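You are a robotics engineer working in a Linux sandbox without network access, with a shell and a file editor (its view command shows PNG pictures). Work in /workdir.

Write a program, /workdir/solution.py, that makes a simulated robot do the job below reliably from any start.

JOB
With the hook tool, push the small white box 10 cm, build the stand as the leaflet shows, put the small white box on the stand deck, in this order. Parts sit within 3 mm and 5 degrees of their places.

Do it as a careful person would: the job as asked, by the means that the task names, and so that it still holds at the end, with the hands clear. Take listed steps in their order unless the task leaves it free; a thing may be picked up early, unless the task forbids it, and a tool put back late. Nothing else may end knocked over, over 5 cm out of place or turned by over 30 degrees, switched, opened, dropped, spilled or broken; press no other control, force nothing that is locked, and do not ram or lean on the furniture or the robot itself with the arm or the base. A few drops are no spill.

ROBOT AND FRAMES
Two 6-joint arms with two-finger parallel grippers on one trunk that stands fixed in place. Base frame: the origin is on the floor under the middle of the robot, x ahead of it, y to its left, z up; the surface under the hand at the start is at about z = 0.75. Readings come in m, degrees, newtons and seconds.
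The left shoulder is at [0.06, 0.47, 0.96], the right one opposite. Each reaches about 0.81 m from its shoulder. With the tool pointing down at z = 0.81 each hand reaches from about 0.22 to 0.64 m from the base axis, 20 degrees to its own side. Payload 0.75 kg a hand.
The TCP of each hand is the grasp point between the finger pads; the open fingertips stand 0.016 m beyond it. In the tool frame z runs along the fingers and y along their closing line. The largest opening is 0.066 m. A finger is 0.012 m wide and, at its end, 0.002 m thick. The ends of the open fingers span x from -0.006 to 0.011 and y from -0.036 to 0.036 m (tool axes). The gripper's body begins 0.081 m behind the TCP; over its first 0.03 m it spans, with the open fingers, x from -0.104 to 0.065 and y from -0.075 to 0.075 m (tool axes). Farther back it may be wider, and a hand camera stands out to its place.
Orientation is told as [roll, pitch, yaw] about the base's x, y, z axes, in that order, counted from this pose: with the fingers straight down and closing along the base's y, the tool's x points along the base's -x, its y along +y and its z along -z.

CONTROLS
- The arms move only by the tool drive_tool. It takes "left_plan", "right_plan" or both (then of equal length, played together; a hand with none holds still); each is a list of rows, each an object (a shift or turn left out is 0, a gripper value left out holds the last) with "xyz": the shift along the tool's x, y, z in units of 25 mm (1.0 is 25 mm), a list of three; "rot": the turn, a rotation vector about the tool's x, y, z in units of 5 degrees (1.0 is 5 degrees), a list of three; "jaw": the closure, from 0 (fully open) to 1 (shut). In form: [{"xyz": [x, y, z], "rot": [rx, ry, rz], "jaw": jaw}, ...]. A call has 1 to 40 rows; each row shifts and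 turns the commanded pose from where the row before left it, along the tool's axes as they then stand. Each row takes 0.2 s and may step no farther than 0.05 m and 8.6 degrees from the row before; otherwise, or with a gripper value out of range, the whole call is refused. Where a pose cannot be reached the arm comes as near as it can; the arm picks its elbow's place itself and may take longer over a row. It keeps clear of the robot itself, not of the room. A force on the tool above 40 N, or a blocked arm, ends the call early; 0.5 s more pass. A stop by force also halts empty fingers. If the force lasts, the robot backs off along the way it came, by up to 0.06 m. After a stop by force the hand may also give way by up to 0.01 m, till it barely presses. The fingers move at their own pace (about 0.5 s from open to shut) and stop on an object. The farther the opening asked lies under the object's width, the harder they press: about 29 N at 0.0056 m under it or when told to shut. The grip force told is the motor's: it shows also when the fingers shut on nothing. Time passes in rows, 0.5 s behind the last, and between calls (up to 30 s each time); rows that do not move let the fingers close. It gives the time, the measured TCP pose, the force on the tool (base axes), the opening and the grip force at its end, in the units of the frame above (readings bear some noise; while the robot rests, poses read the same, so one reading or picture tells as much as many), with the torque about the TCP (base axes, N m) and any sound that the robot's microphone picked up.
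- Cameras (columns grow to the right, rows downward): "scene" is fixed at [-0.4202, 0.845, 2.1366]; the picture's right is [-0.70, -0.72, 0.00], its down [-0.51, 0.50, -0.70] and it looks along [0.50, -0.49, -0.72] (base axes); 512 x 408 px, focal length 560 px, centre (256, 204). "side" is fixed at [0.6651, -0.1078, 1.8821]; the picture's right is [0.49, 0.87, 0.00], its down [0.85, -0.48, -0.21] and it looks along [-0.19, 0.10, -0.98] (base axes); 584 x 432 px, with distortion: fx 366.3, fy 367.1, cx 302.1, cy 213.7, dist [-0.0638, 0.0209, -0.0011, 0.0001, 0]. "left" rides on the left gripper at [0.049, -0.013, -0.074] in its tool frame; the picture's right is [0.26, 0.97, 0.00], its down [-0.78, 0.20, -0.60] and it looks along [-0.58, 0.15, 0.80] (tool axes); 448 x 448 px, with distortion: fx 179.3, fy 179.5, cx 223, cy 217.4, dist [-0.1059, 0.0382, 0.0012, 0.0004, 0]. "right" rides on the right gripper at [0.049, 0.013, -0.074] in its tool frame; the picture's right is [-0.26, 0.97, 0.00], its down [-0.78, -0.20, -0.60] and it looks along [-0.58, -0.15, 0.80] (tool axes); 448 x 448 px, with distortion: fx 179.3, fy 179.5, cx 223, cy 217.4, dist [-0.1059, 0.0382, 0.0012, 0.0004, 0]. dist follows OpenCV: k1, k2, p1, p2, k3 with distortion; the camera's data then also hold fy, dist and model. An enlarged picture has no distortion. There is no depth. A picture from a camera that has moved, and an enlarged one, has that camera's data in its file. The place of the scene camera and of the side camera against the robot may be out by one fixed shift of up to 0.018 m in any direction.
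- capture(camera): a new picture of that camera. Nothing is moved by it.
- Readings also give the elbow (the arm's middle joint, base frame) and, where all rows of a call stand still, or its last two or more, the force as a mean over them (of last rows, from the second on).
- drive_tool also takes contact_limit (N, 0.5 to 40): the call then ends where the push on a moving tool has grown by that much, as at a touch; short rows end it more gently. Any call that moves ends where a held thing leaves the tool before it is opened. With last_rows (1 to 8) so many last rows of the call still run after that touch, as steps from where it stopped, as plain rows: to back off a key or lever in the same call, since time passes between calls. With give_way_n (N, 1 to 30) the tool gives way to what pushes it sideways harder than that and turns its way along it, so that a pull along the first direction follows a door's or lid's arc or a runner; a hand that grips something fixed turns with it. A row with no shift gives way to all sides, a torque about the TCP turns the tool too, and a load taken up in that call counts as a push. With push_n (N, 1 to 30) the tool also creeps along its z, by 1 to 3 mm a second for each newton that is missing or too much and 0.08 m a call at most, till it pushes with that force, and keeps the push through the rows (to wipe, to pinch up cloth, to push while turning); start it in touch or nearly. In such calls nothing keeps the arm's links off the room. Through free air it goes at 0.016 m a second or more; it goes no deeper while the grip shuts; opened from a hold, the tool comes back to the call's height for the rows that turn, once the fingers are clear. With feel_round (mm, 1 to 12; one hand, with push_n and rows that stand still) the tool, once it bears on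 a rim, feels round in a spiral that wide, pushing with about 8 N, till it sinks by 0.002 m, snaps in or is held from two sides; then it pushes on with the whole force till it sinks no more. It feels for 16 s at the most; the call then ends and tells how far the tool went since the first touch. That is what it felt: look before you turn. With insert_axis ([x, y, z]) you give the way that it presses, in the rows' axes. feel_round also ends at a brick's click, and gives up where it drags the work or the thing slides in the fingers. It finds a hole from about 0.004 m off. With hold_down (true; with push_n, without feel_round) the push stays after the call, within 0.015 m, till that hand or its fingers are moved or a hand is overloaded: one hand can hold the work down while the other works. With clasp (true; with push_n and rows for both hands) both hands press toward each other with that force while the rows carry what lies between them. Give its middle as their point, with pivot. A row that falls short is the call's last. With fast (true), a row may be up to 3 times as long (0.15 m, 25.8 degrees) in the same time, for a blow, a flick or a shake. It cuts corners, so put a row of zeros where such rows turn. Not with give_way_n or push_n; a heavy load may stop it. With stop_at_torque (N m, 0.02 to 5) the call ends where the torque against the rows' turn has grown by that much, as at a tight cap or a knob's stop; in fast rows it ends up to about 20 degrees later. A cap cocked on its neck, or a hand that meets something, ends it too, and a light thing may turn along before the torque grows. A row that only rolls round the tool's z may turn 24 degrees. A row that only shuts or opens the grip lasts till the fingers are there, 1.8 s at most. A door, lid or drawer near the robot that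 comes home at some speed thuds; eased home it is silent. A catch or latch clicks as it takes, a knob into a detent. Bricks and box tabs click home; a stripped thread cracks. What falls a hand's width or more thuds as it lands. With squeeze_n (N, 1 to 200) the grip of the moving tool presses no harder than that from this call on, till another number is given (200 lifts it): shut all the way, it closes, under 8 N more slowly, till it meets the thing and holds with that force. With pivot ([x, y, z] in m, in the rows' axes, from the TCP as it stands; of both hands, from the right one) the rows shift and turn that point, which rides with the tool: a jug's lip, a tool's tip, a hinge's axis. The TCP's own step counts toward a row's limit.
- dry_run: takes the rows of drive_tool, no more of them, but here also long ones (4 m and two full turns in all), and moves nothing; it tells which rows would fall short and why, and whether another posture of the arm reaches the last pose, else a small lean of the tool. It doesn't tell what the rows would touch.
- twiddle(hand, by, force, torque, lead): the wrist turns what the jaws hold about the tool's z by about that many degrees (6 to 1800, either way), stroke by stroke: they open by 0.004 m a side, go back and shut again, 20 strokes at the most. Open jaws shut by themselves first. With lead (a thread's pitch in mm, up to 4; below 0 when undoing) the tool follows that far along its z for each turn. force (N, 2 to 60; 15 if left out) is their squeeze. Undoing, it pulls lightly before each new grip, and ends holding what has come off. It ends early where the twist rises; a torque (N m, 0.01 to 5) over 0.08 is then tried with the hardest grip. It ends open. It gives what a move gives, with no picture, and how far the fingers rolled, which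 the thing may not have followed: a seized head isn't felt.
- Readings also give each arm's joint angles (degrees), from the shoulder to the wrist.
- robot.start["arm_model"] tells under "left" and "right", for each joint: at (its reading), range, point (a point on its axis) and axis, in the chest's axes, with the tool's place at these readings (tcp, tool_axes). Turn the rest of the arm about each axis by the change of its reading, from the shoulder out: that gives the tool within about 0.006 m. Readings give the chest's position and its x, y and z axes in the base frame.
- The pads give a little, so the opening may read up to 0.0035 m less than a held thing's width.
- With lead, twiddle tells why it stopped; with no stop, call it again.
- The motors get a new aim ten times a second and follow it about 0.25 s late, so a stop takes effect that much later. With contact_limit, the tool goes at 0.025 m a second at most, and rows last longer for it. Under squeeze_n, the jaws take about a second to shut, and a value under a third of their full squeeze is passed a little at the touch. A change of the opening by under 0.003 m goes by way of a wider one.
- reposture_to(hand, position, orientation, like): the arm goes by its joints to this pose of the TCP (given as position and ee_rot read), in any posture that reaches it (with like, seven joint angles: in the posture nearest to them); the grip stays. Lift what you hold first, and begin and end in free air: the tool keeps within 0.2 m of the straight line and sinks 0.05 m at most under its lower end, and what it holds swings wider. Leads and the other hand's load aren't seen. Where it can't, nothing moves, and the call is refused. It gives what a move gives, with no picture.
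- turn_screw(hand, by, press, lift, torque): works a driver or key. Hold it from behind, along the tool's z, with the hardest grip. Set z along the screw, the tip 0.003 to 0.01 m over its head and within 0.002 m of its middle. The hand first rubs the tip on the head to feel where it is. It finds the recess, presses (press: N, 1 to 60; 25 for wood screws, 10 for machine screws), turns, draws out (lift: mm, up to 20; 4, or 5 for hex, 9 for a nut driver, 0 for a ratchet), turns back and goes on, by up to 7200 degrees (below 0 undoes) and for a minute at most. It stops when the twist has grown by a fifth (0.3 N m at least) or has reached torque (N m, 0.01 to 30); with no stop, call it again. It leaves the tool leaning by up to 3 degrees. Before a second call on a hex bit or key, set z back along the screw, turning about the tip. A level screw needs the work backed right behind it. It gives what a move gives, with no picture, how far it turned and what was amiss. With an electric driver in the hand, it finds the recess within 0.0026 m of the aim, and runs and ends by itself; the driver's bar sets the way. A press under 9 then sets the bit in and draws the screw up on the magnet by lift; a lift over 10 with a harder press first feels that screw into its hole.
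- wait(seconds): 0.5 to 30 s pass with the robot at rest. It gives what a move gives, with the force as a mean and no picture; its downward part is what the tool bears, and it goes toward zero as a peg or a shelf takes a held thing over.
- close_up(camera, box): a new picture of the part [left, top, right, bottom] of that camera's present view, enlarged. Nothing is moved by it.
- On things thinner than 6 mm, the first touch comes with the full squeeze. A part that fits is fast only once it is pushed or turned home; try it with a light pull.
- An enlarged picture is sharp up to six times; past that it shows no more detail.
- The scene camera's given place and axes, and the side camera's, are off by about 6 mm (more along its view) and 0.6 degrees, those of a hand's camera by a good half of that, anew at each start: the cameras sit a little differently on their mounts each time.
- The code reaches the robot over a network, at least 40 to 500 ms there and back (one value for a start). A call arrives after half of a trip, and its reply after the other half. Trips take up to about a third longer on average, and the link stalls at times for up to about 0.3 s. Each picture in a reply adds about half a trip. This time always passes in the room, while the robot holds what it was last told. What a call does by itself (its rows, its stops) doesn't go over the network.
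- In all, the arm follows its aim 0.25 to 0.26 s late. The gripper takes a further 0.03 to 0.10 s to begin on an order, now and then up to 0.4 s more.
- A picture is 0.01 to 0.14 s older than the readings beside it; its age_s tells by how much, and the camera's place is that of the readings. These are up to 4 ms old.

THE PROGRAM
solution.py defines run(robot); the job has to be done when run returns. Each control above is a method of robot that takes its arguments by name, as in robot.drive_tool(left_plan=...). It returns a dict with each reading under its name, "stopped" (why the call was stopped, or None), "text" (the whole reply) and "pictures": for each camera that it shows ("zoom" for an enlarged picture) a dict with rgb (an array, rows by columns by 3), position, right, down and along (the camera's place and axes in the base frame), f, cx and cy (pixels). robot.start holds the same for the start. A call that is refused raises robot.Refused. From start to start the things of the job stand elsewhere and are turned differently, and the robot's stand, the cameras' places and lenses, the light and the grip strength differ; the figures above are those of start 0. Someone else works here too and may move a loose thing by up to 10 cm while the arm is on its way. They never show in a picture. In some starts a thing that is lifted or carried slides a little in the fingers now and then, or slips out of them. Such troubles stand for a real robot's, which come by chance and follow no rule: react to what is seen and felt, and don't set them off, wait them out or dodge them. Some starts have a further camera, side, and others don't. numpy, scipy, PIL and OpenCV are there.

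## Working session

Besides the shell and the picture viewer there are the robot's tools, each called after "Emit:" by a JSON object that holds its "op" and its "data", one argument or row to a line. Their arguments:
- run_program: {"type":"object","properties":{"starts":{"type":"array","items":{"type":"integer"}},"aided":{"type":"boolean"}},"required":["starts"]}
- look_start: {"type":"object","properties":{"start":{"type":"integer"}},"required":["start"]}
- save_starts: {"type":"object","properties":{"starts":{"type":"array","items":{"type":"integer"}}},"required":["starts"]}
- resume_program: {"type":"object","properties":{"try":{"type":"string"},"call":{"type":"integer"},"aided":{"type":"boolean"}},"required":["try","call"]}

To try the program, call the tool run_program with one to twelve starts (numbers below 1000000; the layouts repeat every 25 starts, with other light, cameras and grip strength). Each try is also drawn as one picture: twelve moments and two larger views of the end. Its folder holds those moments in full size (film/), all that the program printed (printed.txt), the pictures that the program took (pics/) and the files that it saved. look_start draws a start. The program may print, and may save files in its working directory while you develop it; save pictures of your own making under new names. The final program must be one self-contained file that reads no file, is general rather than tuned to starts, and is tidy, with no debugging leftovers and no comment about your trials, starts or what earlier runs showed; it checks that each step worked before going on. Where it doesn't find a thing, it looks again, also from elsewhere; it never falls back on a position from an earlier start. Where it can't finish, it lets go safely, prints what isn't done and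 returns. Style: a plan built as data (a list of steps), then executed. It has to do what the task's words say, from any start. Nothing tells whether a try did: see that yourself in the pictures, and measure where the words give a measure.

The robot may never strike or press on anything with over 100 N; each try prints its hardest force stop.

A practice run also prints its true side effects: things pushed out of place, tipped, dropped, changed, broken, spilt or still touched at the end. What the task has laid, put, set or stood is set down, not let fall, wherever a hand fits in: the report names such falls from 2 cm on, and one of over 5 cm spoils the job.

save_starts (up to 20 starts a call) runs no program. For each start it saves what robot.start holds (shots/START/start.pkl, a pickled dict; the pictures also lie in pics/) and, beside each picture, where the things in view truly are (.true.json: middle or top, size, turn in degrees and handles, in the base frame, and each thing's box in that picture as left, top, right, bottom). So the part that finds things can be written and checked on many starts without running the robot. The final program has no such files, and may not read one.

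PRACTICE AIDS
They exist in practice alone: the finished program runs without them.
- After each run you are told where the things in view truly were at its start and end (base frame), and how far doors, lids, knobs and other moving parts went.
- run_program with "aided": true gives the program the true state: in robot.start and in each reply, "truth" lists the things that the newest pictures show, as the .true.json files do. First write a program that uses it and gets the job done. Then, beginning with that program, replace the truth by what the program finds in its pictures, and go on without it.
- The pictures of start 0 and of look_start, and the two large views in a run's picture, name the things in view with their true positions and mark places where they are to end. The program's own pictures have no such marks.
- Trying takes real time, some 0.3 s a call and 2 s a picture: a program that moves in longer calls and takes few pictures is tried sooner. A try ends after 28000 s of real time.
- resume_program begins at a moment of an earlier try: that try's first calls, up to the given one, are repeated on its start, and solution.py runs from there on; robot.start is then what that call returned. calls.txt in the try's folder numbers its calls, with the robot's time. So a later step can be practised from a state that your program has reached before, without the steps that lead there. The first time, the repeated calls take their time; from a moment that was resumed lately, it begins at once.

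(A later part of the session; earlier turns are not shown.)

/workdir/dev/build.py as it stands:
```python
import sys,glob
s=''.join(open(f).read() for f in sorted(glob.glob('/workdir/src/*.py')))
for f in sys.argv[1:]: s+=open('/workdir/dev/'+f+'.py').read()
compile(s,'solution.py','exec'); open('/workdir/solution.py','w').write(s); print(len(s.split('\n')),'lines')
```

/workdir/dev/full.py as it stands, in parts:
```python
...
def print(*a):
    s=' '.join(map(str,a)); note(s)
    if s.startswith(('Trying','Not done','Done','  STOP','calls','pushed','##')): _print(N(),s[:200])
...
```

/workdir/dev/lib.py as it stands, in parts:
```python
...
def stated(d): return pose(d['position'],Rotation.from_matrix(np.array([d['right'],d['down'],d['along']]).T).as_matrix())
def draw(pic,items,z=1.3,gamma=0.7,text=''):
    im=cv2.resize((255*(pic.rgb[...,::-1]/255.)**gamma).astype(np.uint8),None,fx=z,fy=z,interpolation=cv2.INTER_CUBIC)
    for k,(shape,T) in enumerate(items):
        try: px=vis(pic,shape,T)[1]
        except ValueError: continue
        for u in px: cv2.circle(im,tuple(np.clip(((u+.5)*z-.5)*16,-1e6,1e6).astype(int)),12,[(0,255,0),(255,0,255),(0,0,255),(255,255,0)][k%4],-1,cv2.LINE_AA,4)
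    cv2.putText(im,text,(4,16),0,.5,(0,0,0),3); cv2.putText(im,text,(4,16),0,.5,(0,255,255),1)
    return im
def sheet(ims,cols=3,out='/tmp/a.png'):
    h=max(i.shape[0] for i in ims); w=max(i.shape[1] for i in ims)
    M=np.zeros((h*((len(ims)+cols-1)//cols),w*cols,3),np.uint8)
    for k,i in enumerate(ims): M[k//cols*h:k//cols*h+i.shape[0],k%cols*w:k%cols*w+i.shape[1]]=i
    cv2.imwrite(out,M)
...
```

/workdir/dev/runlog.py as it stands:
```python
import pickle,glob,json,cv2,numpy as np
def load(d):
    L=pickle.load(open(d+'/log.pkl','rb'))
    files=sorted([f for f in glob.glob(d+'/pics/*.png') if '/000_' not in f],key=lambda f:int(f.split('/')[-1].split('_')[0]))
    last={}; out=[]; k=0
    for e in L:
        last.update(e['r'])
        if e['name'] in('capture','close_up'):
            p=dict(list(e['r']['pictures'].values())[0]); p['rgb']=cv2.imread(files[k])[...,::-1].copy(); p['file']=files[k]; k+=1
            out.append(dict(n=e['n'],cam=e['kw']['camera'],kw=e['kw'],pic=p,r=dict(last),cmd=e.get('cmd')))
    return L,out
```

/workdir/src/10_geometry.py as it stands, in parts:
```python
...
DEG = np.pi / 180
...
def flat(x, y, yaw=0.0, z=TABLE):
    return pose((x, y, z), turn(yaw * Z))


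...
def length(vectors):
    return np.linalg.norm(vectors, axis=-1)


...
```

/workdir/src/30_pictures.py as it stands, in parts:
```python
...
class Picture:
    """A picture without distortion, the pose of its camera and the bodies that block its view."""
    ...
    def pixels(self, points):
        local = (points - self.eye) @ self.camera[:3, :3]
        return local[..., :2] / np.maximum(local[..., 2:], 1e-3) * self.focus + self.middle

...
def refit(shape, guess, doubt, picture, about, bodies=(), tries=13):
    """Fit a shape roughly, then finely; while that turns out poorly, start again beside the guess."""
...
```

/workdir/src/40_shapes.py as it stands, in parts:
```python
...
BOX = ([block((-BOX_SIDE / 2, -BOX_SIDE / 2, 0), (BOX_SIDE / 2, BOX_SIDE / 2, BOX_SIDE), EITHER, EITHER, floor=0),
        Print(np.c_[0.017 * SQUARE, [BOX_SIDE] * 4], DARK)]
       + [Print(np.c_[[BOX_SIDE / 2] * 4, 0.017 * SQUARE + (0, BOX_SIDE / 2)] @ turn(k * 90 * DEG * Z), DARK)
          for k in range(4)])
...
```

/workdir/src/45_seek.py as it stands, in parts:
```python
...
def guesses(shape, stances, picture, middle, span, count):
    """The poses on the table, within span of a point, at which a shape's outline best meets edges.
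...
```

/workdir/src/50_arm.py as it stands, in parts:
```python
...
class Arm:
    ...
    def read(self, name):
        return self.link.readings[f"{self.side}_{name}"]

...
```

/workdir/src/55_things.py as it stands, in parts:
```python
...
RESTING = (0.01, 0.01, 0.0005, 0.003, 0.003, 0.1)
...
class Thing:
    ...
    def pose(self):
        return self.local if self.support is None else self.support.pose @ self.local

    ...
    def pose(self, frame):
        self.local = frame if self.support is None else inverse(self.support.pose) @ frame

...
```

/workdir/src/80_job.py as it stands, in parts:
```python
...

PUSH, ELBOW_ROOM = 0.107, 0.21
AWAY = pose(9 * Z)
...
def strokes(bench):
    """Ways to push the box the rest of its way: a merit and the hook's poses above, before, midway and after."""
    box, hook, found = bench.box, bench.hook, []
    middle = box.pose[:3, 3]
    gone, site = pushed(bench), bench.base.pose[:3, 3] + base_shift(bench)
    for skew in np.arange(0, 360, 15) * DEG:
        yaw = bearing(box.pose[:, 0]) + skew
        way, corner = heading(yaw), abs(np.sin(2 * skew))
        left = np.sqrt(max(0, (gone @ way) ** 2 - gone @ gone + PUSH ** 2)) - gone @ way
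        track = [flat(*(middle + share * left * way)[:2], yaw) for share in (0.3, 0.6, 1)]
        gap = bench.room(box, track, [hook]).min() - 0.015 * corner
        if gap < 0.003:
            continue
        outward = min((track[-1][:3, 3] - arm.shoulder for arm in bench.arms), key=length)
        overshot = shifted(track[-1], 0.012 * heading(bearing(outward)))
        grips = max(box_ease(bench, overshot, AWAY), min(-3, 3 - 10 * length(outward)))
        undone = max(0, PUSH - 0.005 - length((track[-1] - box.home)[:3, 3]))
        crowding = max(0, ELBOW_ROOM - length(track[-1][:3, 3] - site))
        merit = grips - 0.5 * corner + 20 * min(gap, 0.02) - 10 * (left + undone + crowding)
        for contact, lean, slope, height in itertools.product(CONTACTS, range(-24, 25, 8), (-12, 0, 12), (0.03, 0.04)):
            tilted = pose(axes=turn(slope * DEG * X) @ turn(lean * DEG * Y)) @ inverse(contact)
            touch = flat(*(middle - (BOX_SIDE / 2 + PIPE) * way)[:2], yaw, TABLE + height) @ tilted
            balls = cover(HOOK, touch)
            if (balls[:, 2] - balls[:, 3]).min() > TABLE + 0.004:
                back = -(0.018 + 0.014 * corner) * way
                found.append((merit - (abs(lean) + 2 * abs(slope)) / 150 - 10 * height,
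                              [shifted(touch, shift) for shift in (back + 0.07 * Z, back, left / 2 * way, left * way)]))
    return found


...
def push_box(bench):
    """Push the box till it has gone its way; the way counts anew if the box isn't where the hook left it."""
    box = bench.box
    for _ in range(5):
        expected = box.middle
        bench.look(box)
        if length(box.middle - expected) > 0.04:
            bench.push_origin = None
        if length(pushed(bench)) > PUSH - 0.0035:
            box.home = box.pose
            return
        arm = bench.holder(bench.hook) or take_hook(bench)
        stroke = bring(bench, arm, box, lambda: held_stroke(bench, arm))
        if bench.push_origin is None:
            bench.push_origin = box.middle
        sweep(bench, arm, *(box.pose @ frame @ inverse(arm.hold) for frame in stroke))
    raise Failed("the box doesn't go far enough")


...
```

```bash
cd /workdir; cat src/30_pictures.py src/45_seek.py; ls runs/031_start1{68,75,79}/film
```

```text
# ---------------------------------------------------------------- fitting shapes to pictures

class Picture:
    """A picture without distortion, the pose of its camera and the bodies that block its view."""

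    def __init__(self, shot, camera, blinds=()):
        self.rgb = shot["rgb"]
        self.smooth = cv2.GaussianBlur(self.rgb.astype(np.float32), (0, 0), 0.7)
        self.focus, self.middle = shot["f"], np.array([shot["cx"], shot["cy"]]) - 0.5
        self.camera, self.blinds = camera, list(blinds)

    @property
    def eye(self):
        return self.camera[:3, 3]

    def pixels(self, points):
        local = (points - self.eye) @ self.camera[:3, :3]
        return local[..., :2] / np.maximum(local[..., 2:], 1e-3) * self.focus + self.middle

    def shows(self, points, bodies=()):
        pixels = self.pixels(points)
        inside = ((pixels > 2) & (pixels < np.array(self.rgb.shape[1::-1]) - 3)).all(-1)
        return inside & ~hidden(points, self.eye, self.blinds + list(bodies))

    def colours(self, pixels):
        grid = np.clip(pixels, -1e4, 1e4).astype(np.float32).reshape(len(pixels), -1, 2)
        colours = cv2.remap(self.smooth, grid, None, cv2.INTER_LINEAR, borderMode=cv2.BORDER_REPLICATE)
        return colours.reshape(*pixels.shape[:-1], 3)

    def outline(self, shape, frame):
        """The outline of a shape: points in its frame, and their pixels, normals and contrasts."""
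        eye = place(inverse(frame), self.eye)
        rows = np.vstack([part for solid in shape for part in solid.outline(eye)])
        rows = rows[~hidden(rows[:, :3], eye, [(shape, pose())])]
        pixels = self.pixels(place(frame, rows[:, :3]))
        along, out = (self.pixels(place(frame, rows[:, :3] + 1e-4 * rows[:, k:k + 3])) - pixels for k in (3, 6))
        normals = unit(along[:, ::-1] * (1, -1))
        return rows[:, :3], pixels, normals * np.sign((normals * out).sum(1))[:, None], rows[:, 9:]

    def edges(self, pixels, normals, contrasts, reach):
        """The best edge within reach of each outline sample, and how clear it is (0 to 1)."""
        steps = np.arange(-int(reach) - 3, int(reach) + 4)
        across = pixels[:, None] + steps[:, None] * normals[:, None]
        along = (normals[:, ::-1] * (1, -1))[:, None]
        profile = np.mean([self.colours(across + side * along) for side in (-1.5, 0, 1.5)], 0)
        drop = np.log(profile[:, :-2] + 12) - np.log(profile[:, 2:] + 12)
        signed = contrasts.any(1)[:, None]
        response = np.where(signed, (drop * contrasts[:, None]).sum(2), length(drop) / 1.7)
        inner = response[:, 2:-2]
        peaks = (inner >= response[:, 1:-3]) & (inner >= response[:, 3:-1])
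        score = peaks * np.minimum(inner, 0.25 + 0.2 * inner) * np.exp(-0.5 * (steps[3:-3] / reach) ** 2)
        window = score.argmax(1)[:, None] + np.arange(5)
        slope = length(profile[:, :-2] - profile[:, 2:]) * (response > 0)
        mass = np.take_along_axis(slope, window, 1) ** 2 + 1e-9
        offset = (mass * steps[1:-1][window]).sum(1) / mass.sum(1)
        strength = np.take_along_axis(response, window, 1)[:, 2] * (score.max(1) > 0)
        return pixels + offset[:, None] * normals, np.clip((strength - 0.025) / 0.08, 0, 1)


@dataclass
class Fit:
    pose: np.ndarray
    quality: float = 0.0
    shown: float = 0.0
    hits: int = 0


def fit(shape, guess, doubt, pictures, reach=0.004, about=None, bodies=()):
    """Move a shape from a guess till its outline lies on the edges in the pictures.

    doubt holds the guess's deviations along and round the axes of the frame about (the shape's
    own if left out); edges are sought reach metres wide. The quality is the share of the visible
    outline that ends on an edge.
    """
    about = guess if about is None else about
    doubt, local = np.array(doubt, float), inverse(about) @ guess
    x, result = np.zeros(6), Fit(guess)

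    def residuals(y):
        frame = about @ twist(y * doubt) @ local
        gaps = [((picture.pixels(place(frame, points)) - edge) * normals).sum(1) / width
                for picture, points, normals, width, edge, _ in matches]
        return np.concatenate(gaps), 4 * np.concatenate([match[-1] for match in matches])

    for share in (1, 0.8, 0.6, 0.4, 0.2, 0, 0):
        matches, result.shown = [], 0
        for picture in pictures:
            outline = picture.outline(shape, result.pose)
            shown = picture.shows(place(result.pose, outline[0]), bodies)
            points, pixels, normals, contrasts = (column[shown] for column in outline)
            result.shown = max(result.shown, shown.sum() / max(len(shown), 1))
            if len(points) > 10:
                scale = picture.focus / np.median(length(place(result.pose, points) - picture.eye))
                width = 2.5 * np.clip(reach * scale / 2.5, 1, 20) ** share
                matches.append((picture, points, normals, width, *picture.edges(pixels, normals, contrasts, width)))
        if not matches:
            return Fit(guess)
        x = solve(residuals, x, (0.7, 0.4, 0.25))
        result.pose = about @ twist(x * doubt) @ local
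    gaps, weights = residuals(x)
    result.hits = np.sum((abs(gaps) < 0.5) & (weights > 0.8))
    result.quality = result.hits / len(gaps)
    return result


def refit(shape, guess, doubt, picture, about, bodies=(), tries=13):
    """Fit a shape roughly, then finely; while that turns out poorly, start again beside the guess."""
    steps = [step for step in np.diag(doubt) / 2 if step @ ([1] * 3 + [0.04] * 3) > 0.0018]
    best = Fit(guess)
    for step in ([np.zeros(6)] + [sign * step for step in steps for sign in (1, -1)])[:tries]:
        found = Fit(about @ twist(step) @ inverse(about) @ guess)
        for reach in (0.018, 0.006, 0.002) if doubt[2] > 0.02 else (0.006, 0.002):
            found = fit(shape, found.pose, doubt, [picture], reach, found.pose @ inverse(guess) @ about, bodies)
        if found.quality > best.quality + 0.04:
            best = found
        if best.quality > 0.8:
            break
    return best


# ---------------------------------------------------------------- seeking shapes in pictures

def edge_maps(picture, zoom):
    """For a contrast, maps of how clear an edge lies near each pixel, one for each of 16 normals."""
    logs = np.log(cv2.resize(picture.smooth, None, fx=zoom, fy=zoom, interpolation=cv2.INTER_AREA) + 12)
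    slopes = np.array([cv2.Sobel(logs, -1, 1, 0), cv2.Sobel(logs, -1, 0, 1)]) / 4
    angles = np.arange(16) * np.pi / 8
    drops = -np.tensordot(np.c_[np.cos(angles), np.sin(angles)].astype(np.float32), slopes, 1)
    rows, columns = np.indices(logs.shape[:2])
    pixels = (np.c_[columns.ravel(), rows.ravel()] + 0.5) / zoom - 0.5
    ahead = place(picture.camera, 0.2 * np.c_[(pixels - picture.middle) / picture.focus, [1] * len(pixels)])
    blind = ~picture.shows(ahead).reshape(rows.shape)

    @functools.cache
    def maps(contrast):
        response = drops @ np.float32(contrast) if any(contrast) else length(drops) / 1.7
        clear = np.clip((response - 0.7 * abs(np.roll(response, 4, 0)) - 0.025) / 0.08, 0, 1)
        near = np.array([cv2.blur(cv2.dilate(layer, np.ones((3, 3))), (3, 3)) for layer in clear])
        near[:, blind] = 0.3
        return np.pad(near, ((0, 0), (1, 1), (1, 1)), constant_values=0.3)

    return maps


def guesses(shape, stances, picture, middle, span, count):
    """The poses on the table, within span of a point, at which a shape's outline best meets edges.

    Each stance is a pose in which the shape can rest, with the order of its symmetry about the vertical.
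    """
    balls = cover(shape, pose())[:, :3]
    centre = (balls.min(0) + balls.max(0)) / 2
    radius = length(balls - centre).max()
    step = np.clip(radius / 16, 0.0025, 0.01)
    zoom = min(1, 2.5 * length(middle - picture.eye) / (step * picture.focus))
    maps, ranked = edge_maps(picture, zoom), []
    tiles = int(np.ceil(span / (24 * step)))
    width = 2 * span / tiles
    steps = np.arange(-width / 2, width / 2, step)
    shifts = np.array(list(itertools.product(steps, steps, [0])))
    offsets = (np.arange(tiles) + 0.5) * width - span
    for (stance, fold), x, y in itertools.product(stances, offsets, offsets):
        for yaw in np.linspace(0, 2 * np.pi / fold, 1 + int(4 * radius / step / fold), endpoint=False):
            frame = flat(middle[0] + x, middle[1] + y, yaw) @ shifted(stance, -place(stance, centre) * (1, 1, 0))
            outline = picture.outline(shape, frame)
            points, _, normals, contrasts = (column[::1 + len(column) // 90] for column in outline)
            sectors = np.round(bearing(normals.T) * 8 / np.pi).astype(int) % 16
            pixels = ((picture.pixels(place(frame, points)[:, None] + shifts) + 0.5) * zoom + 1).astype(int)
            scores = np.zeros(len(shifts))
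            for contrast, sector, (columns, rows) in zip(contrasts, sectors, pixels.transpose(0, 2, 1)):
                layer = maps(tuple(contrast))[sector]
                scores += layer.take(np.ravel_multi_index((rows, columns), layer.shape, "clip")) / len(points)
            ranked.append((scores.max(), shifted(frame, shifts[scores.argmax()])))
    kept = []
    for _, frame in sorted(ranked, key=lambda entry: -entry[0]):
        if len(kept) < count and all(length(place(frame, balls) - place(other, balls)).max() > 4 * step
                                     for other in kept):
            kept.append(frame)
    return kept
runs/031_start168/film:
00_0s.png
01_49s.png
02_77s.png
03_133s.png
04_239s.png
05_312s.png
06_459s.png
07_574s.png
08_789s.png
09_1091s.png
10_1209s.png
11_1380s.png

runs/031_start175/film:
00_0s.png
01_47s.png
02_78s.png
03_123s.png
04_222s.png
05_281s.png
06_425s.png
07_531s.png
08_737s.png
09_1011s.png
10_1126s.png
11_1266s.png

runs/031_start179/film:
00_0s.png
01_50s.png
02_99s.png
03_158s.png
04_292s.png
05_424s.png
06_533s.png
07_736s.png
08_1012s.png
09_1251s.png
10_1478s.png
11_1652s.png
```

```bash
cd /workdir; cat > dev/pushfilm.py <<'E'
"""Measure the push from the film's frames: usage run start:x:y:yaw ..."""
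import sys,json; sys.path.insert(0,'/workdir/dev')
from lib import *
ims=[]
for a in sys.argv[2:]:
    s,x,y,yaw=a.split(':'); d=f'/workdir/runs/{sys.argv[1]}_start{s}'; c=json.load(open(d+'/pics/000_scene.json')); T=flat(float(x),float(y),float(yaw)*DEG)
    fs=sorted(glob.glob(d+'/film/*.png')); f=c['f']*400/408
    def pic(k,z=4):
        im=cv2.imread(fs[k])[...,::-1]; p=Picture(dict(rgb=im,f=f,cx=320,cy=200),stated(c)); u=p.pixels(T[:3,3]+.034*Z).astype(int)-50
        im=np.pad(im,((60,60),(60,60),(0,0)))[u[1]+60:u[1]+160,u[0]+60:u[0]+160]
        return Picture(dict(rgb=cv2.resize(im,None,fx=z,fy=z,interpolation=cv2.INTER_CUBIC),f=f*z,cx=(320-u[0])*z,cy=(200-u[1])*z),stated(c))
    p=pic(0); f0=refit(BOX,T,RESTING,p,T); ims.append(draw(p,[(BOX,f0.pose)],.65,text=f'{s} q{f0.quality:.2f}'))
    out=[]
    for k in (6,7,8,9):
        p=pic(k); f1=max((refit(BOX,g,RESTING,p,g,tries=1) for g in guesses(BOX,[(pose(),4)],p,T[:3,3],.14,8)),key=lambda f:f.quality); out.append((f1.quality,k,f1,p))
    q,k,f1,p=max(out,key=lambda o:o[0]); ims.append(draw(p,[(BOX,f1.pose)],.65,text=f'{length((f1.pose-f0.pose)[:3,3])*1e3:.0f} mm q{q:.2f}'))
    print(s,'start off',(f0.pose-T)[:2,3]*1e3,'q%.2f'%f0.quality,['%.0f q%.2f'%(length((o[2].pose-f0.pose)[:3,3])*1e3,o[0]) for o in out],flush=True)
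sheet(ims,6)
E
python dev/pushfilm.py 031 168:.684:.392:-126 169:.712:.293:-78 170:.745:.339:-74 171:.715:.405:-85 172:.724:.303:-114 173:.682:.265:-86 174:.717:.246:-71 175:.5:.175:-61 176:.453:.19:93 177:.705:.267:-101 178:.554:.174:46 179:.774:.447:-104
```

```text
168 start off [-0.58 -7.08] q0.27 ['21 q0.40', '123 q0.41', '123 q0.40', '123 q0.39']
169 start off [5.15 -11.14] q0.23 ['86 q0.28', '87 q0.51', '87 q0.52', '87 q0.49']
170 start off [5.43 -8.50] q0.29 ['59 q0.40', '153 q0.38', '152 q0.39', '165 q0.28']
171 start off [-11.41 -2.66] q0.62 ['1 q0.32', '110 q0.46', '110 q0.44', '110 q0.47']
172 start off [-7.34 -10.19] q0.34 ['18 q0.43', '121 q0.34', '120 q0.41', '120 q0.38']
173 start off [3.53 -12.78] q0.53 ['0 q0.30', '106 q0.50', '106 q0.49', '106 q0.48']
174 start off [-2.17 -6.52] q0.17 ['138 q0.41', '141 q0.38', '141 q0.40', '141 q0.40']
175 start off [-1.24 -12.27] q0.41 ['26 q0.35', '126 q0.41', '126 q0.33', '126 q0.39']
176 start off [-4.77 9.04] q0.29 ['20 q0.51', '88 q0.49', '140 q0.27', '88 q0.52']
177 start off [3.96 5.98] q0.28 ['16 q0.48', '124 q0.42', '124 q0.40', '124 q0.42']
178 start off [0.99 -4.95] q0.69 ['1 q0.43', '109 q0.35', '156 q0.29', '109 q0.38']
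179 start off [1.07 -4.71] q0.65 ['1 q0.42', '107 q0.38', '107 q0.39', '107 q0.40']
```

View /tmp/a.png

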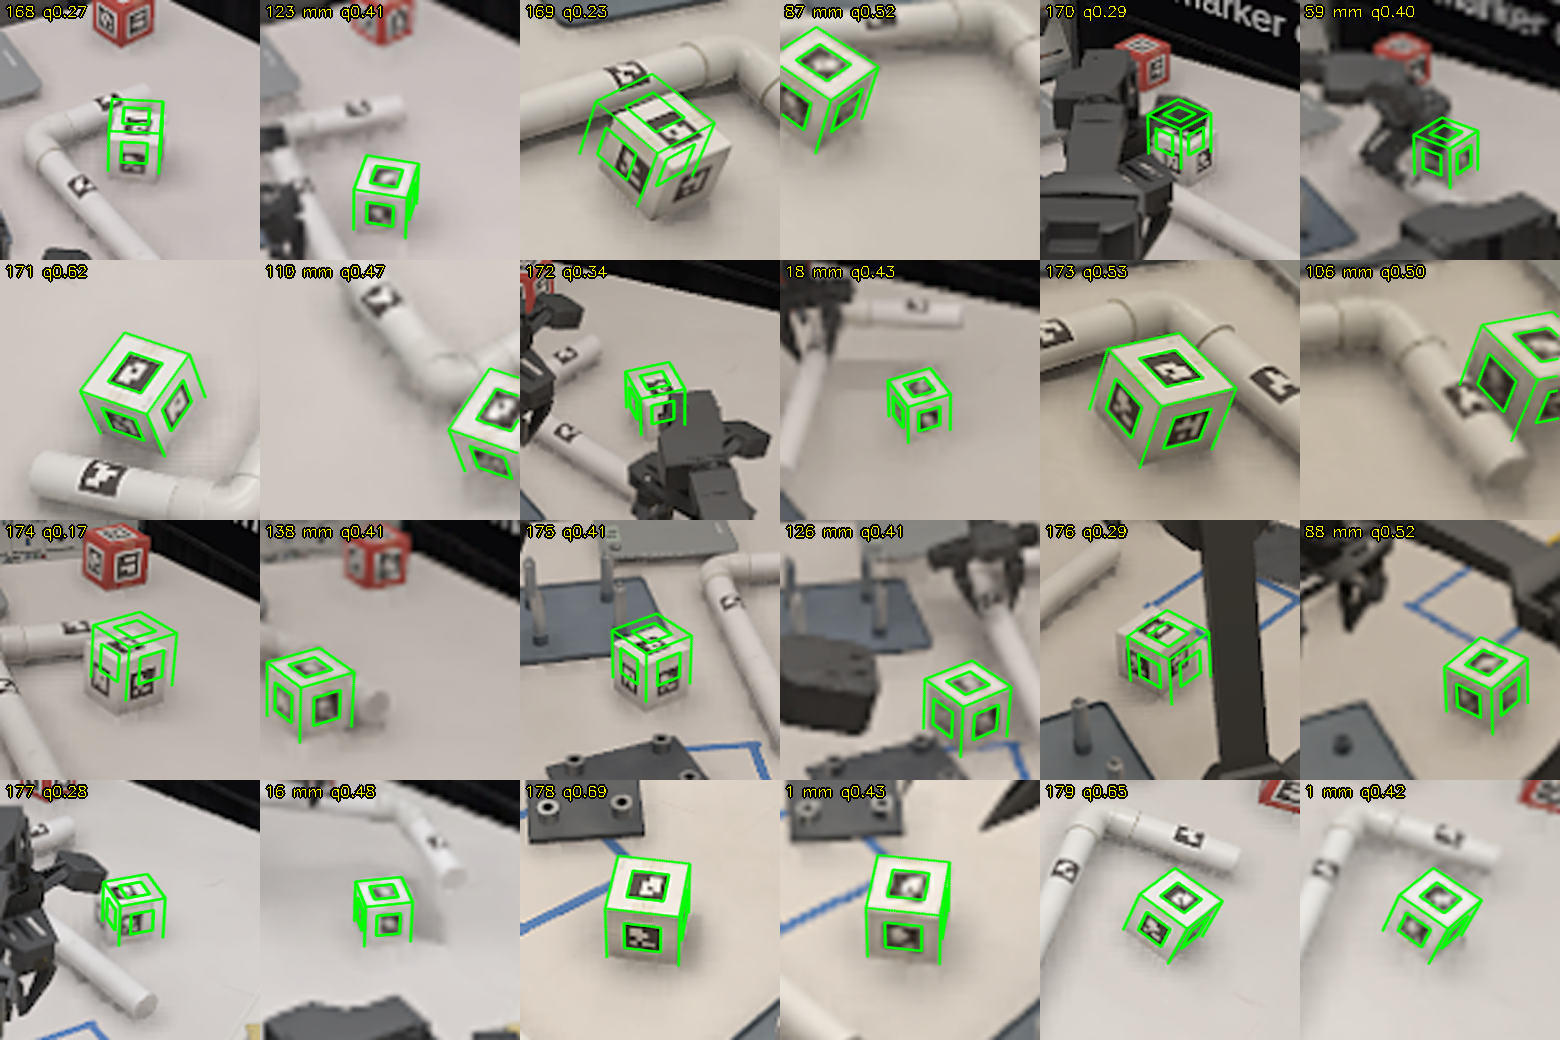

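```bash
cd /workdir; python - <<'E'
s=open('dev/pushfilm.py').read()
i=s.index("    p=pic(0); f0="); j=s.index("sheet(ims")
s=s[:i]+'''    def best(k,span):
        p=pic(k); f1=max((refit(BOX,g,RESTING,p,g,tries=1) for g in guesses(BOX,[(pose(),4)],p,T[:3,3],span,8)),key=lambda f:f.quality); return f1.quality,k,f1,p
    bef=[best(k,.05) for k in (1,2,3,4,5)]; q,k,f0,p=max(bef,key=lambda o:o[0]); ims.append(draw(p,[(BOX,f0.pose)],.65,text=f'{s} before'))
    out=[best(k,.14) for k in (7,8,9)]
    q,k,f1,p=max(out,key=lambda o:o[0]); ims.append(draw(p,[(BOX,f1.pose)],.65,text=f'{length((f1.pose-f0.pose)[:3,3])*1e3:.0f} mm'))
    print(s,'before',['%.0f'%(length((o[2].pose-f0.pose)[:3,3])*1e3) for o in bef],'after',['%.0f q%.2f'%(length((o[2].pose-f0.pose)[:3,3])*1e3,o[0]) for o in out],flush=True)
'''+s[j:]
open('dev/pushfilm.py','w').write(s)
E
python dev/pushfilm.py 031 168:.684:.392:-126 169:.712:.293:-78 170:.745:.339:-74 171:.715:.405:-85 172:.724:.303:-114 173:.682:.265:-86 174:.717:.246:-71 175:.5:.175:-61 176:.453:.19:93 177:.705:.267:-101 178:.554:.174:46 179:.774:.447:-104
```

```text
168 before ['0', '0', '0', '1', '0'] after ['102 q0.41', '102 q0.40', '102 q0.39']
169 before ['0', '0', '0', '0', '0'] after ['108 q0.51', '108 q0.52', '108 q0.49']
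170 before ['0', '0', '0', '0', '0'] after ['106 q0.38', '106 q0.39', '114 q0.28']
171 before ['0', '0', '0', '0', '0'] after ['109 q0.46', '109 q0.44', '109 q0.47']
172 before ['0', '74', '4', '0', '0'] after ['106 q0.34', '105 q0.41', '105 q0.38']
173 before ['0', '0', '0', '0', '0'] after ['105 q0.50', '105 q0.49', '105 q0.48']
174 before ['0', '0', '0', '0', '0'] after ['106 q0.38', '106 q0.40', '106 q0.40']
175 before ['0', '0', '1', '1', '0'] after ['103 q0.41', '103 q0.33', '103 q0.39']
176 before ['0', '0', '0', '0', '0'] after ['107 q0.49', '154 q0.27', '107 q0.52']
177 before ['0', '0', '0', '0', '0'] after ['109 q0.42', '108 q0.40', '109 q0.42']
178 before ['0', '0', '0', '0', '0'] after ['108 q0.35', '156 q0.29', '108 q0.38']
179 before ['0', '0', '0', '0', '0'] after ['107 q0.38', '107 q0.39', '107 q0.40']
```

View /tmp/a.png

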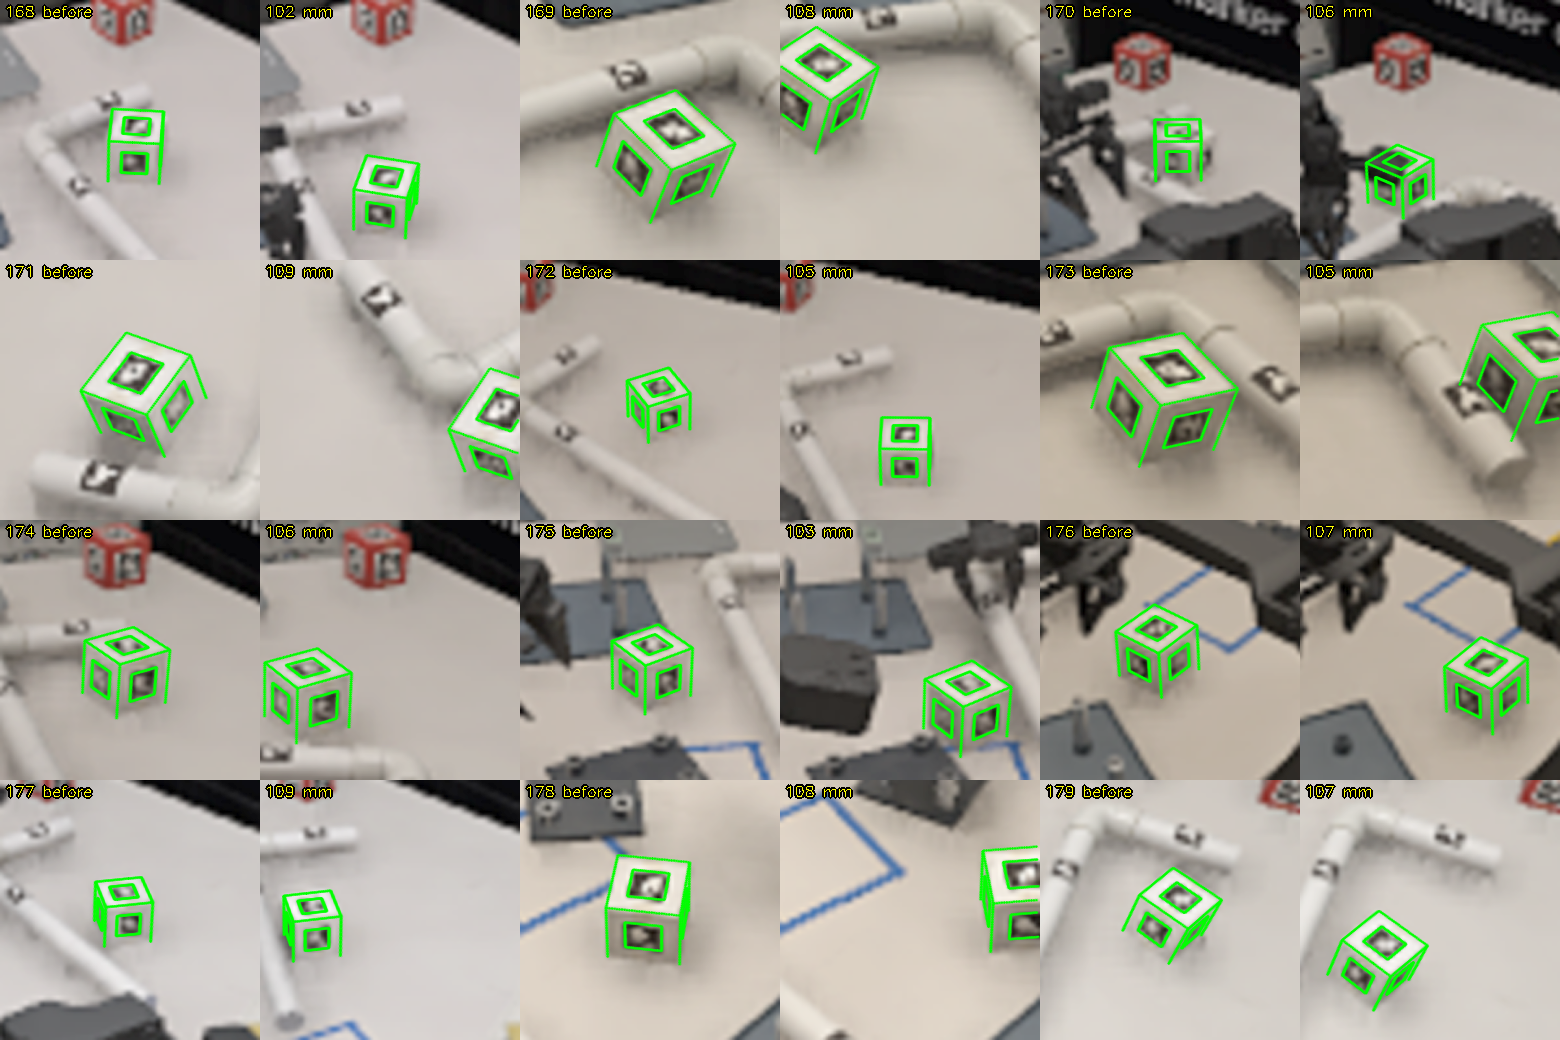

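```bash
cd /workdir
sed -i 's/PUSH, ELBOW_ROOM = 0.107, 0.21/PUSH, ELBOW_ROOM = 0.105, 0.21/; s/if length(pushed(bench)) > PUSH - 0.0035:/if length(pushed(bench)) > PUSH - 0.003:/; s/undone = max(0, PUSH - 0.005 - /undone = max(0, PUSH - 0.003 - /' src/80_job.py; grep -n "PUSH" src/*.py; python dev/build.py tail full xh
```

```text
src/80_job.py:5:PUSH, ELBOW_ROOM = 0.105, 0.21
src/80_job.py:38:        left = np.sqrt(max(0, (gone @ way) ** 2 - gone @ gone + PUSH ** 2)) - gone @ way
src/80_job.py:46:        undone = max(0, PUSH - 0.003 - length((track[-1] - box.home)[:3, 3]))
src/80_job.py:110:        rest = np.clip(PUSH - length(pushed(bench)), 0, 0.04)
src/80_job.py:128:        if length(pushed(bench)) > PUSH - 0.003:
2174 lines
```

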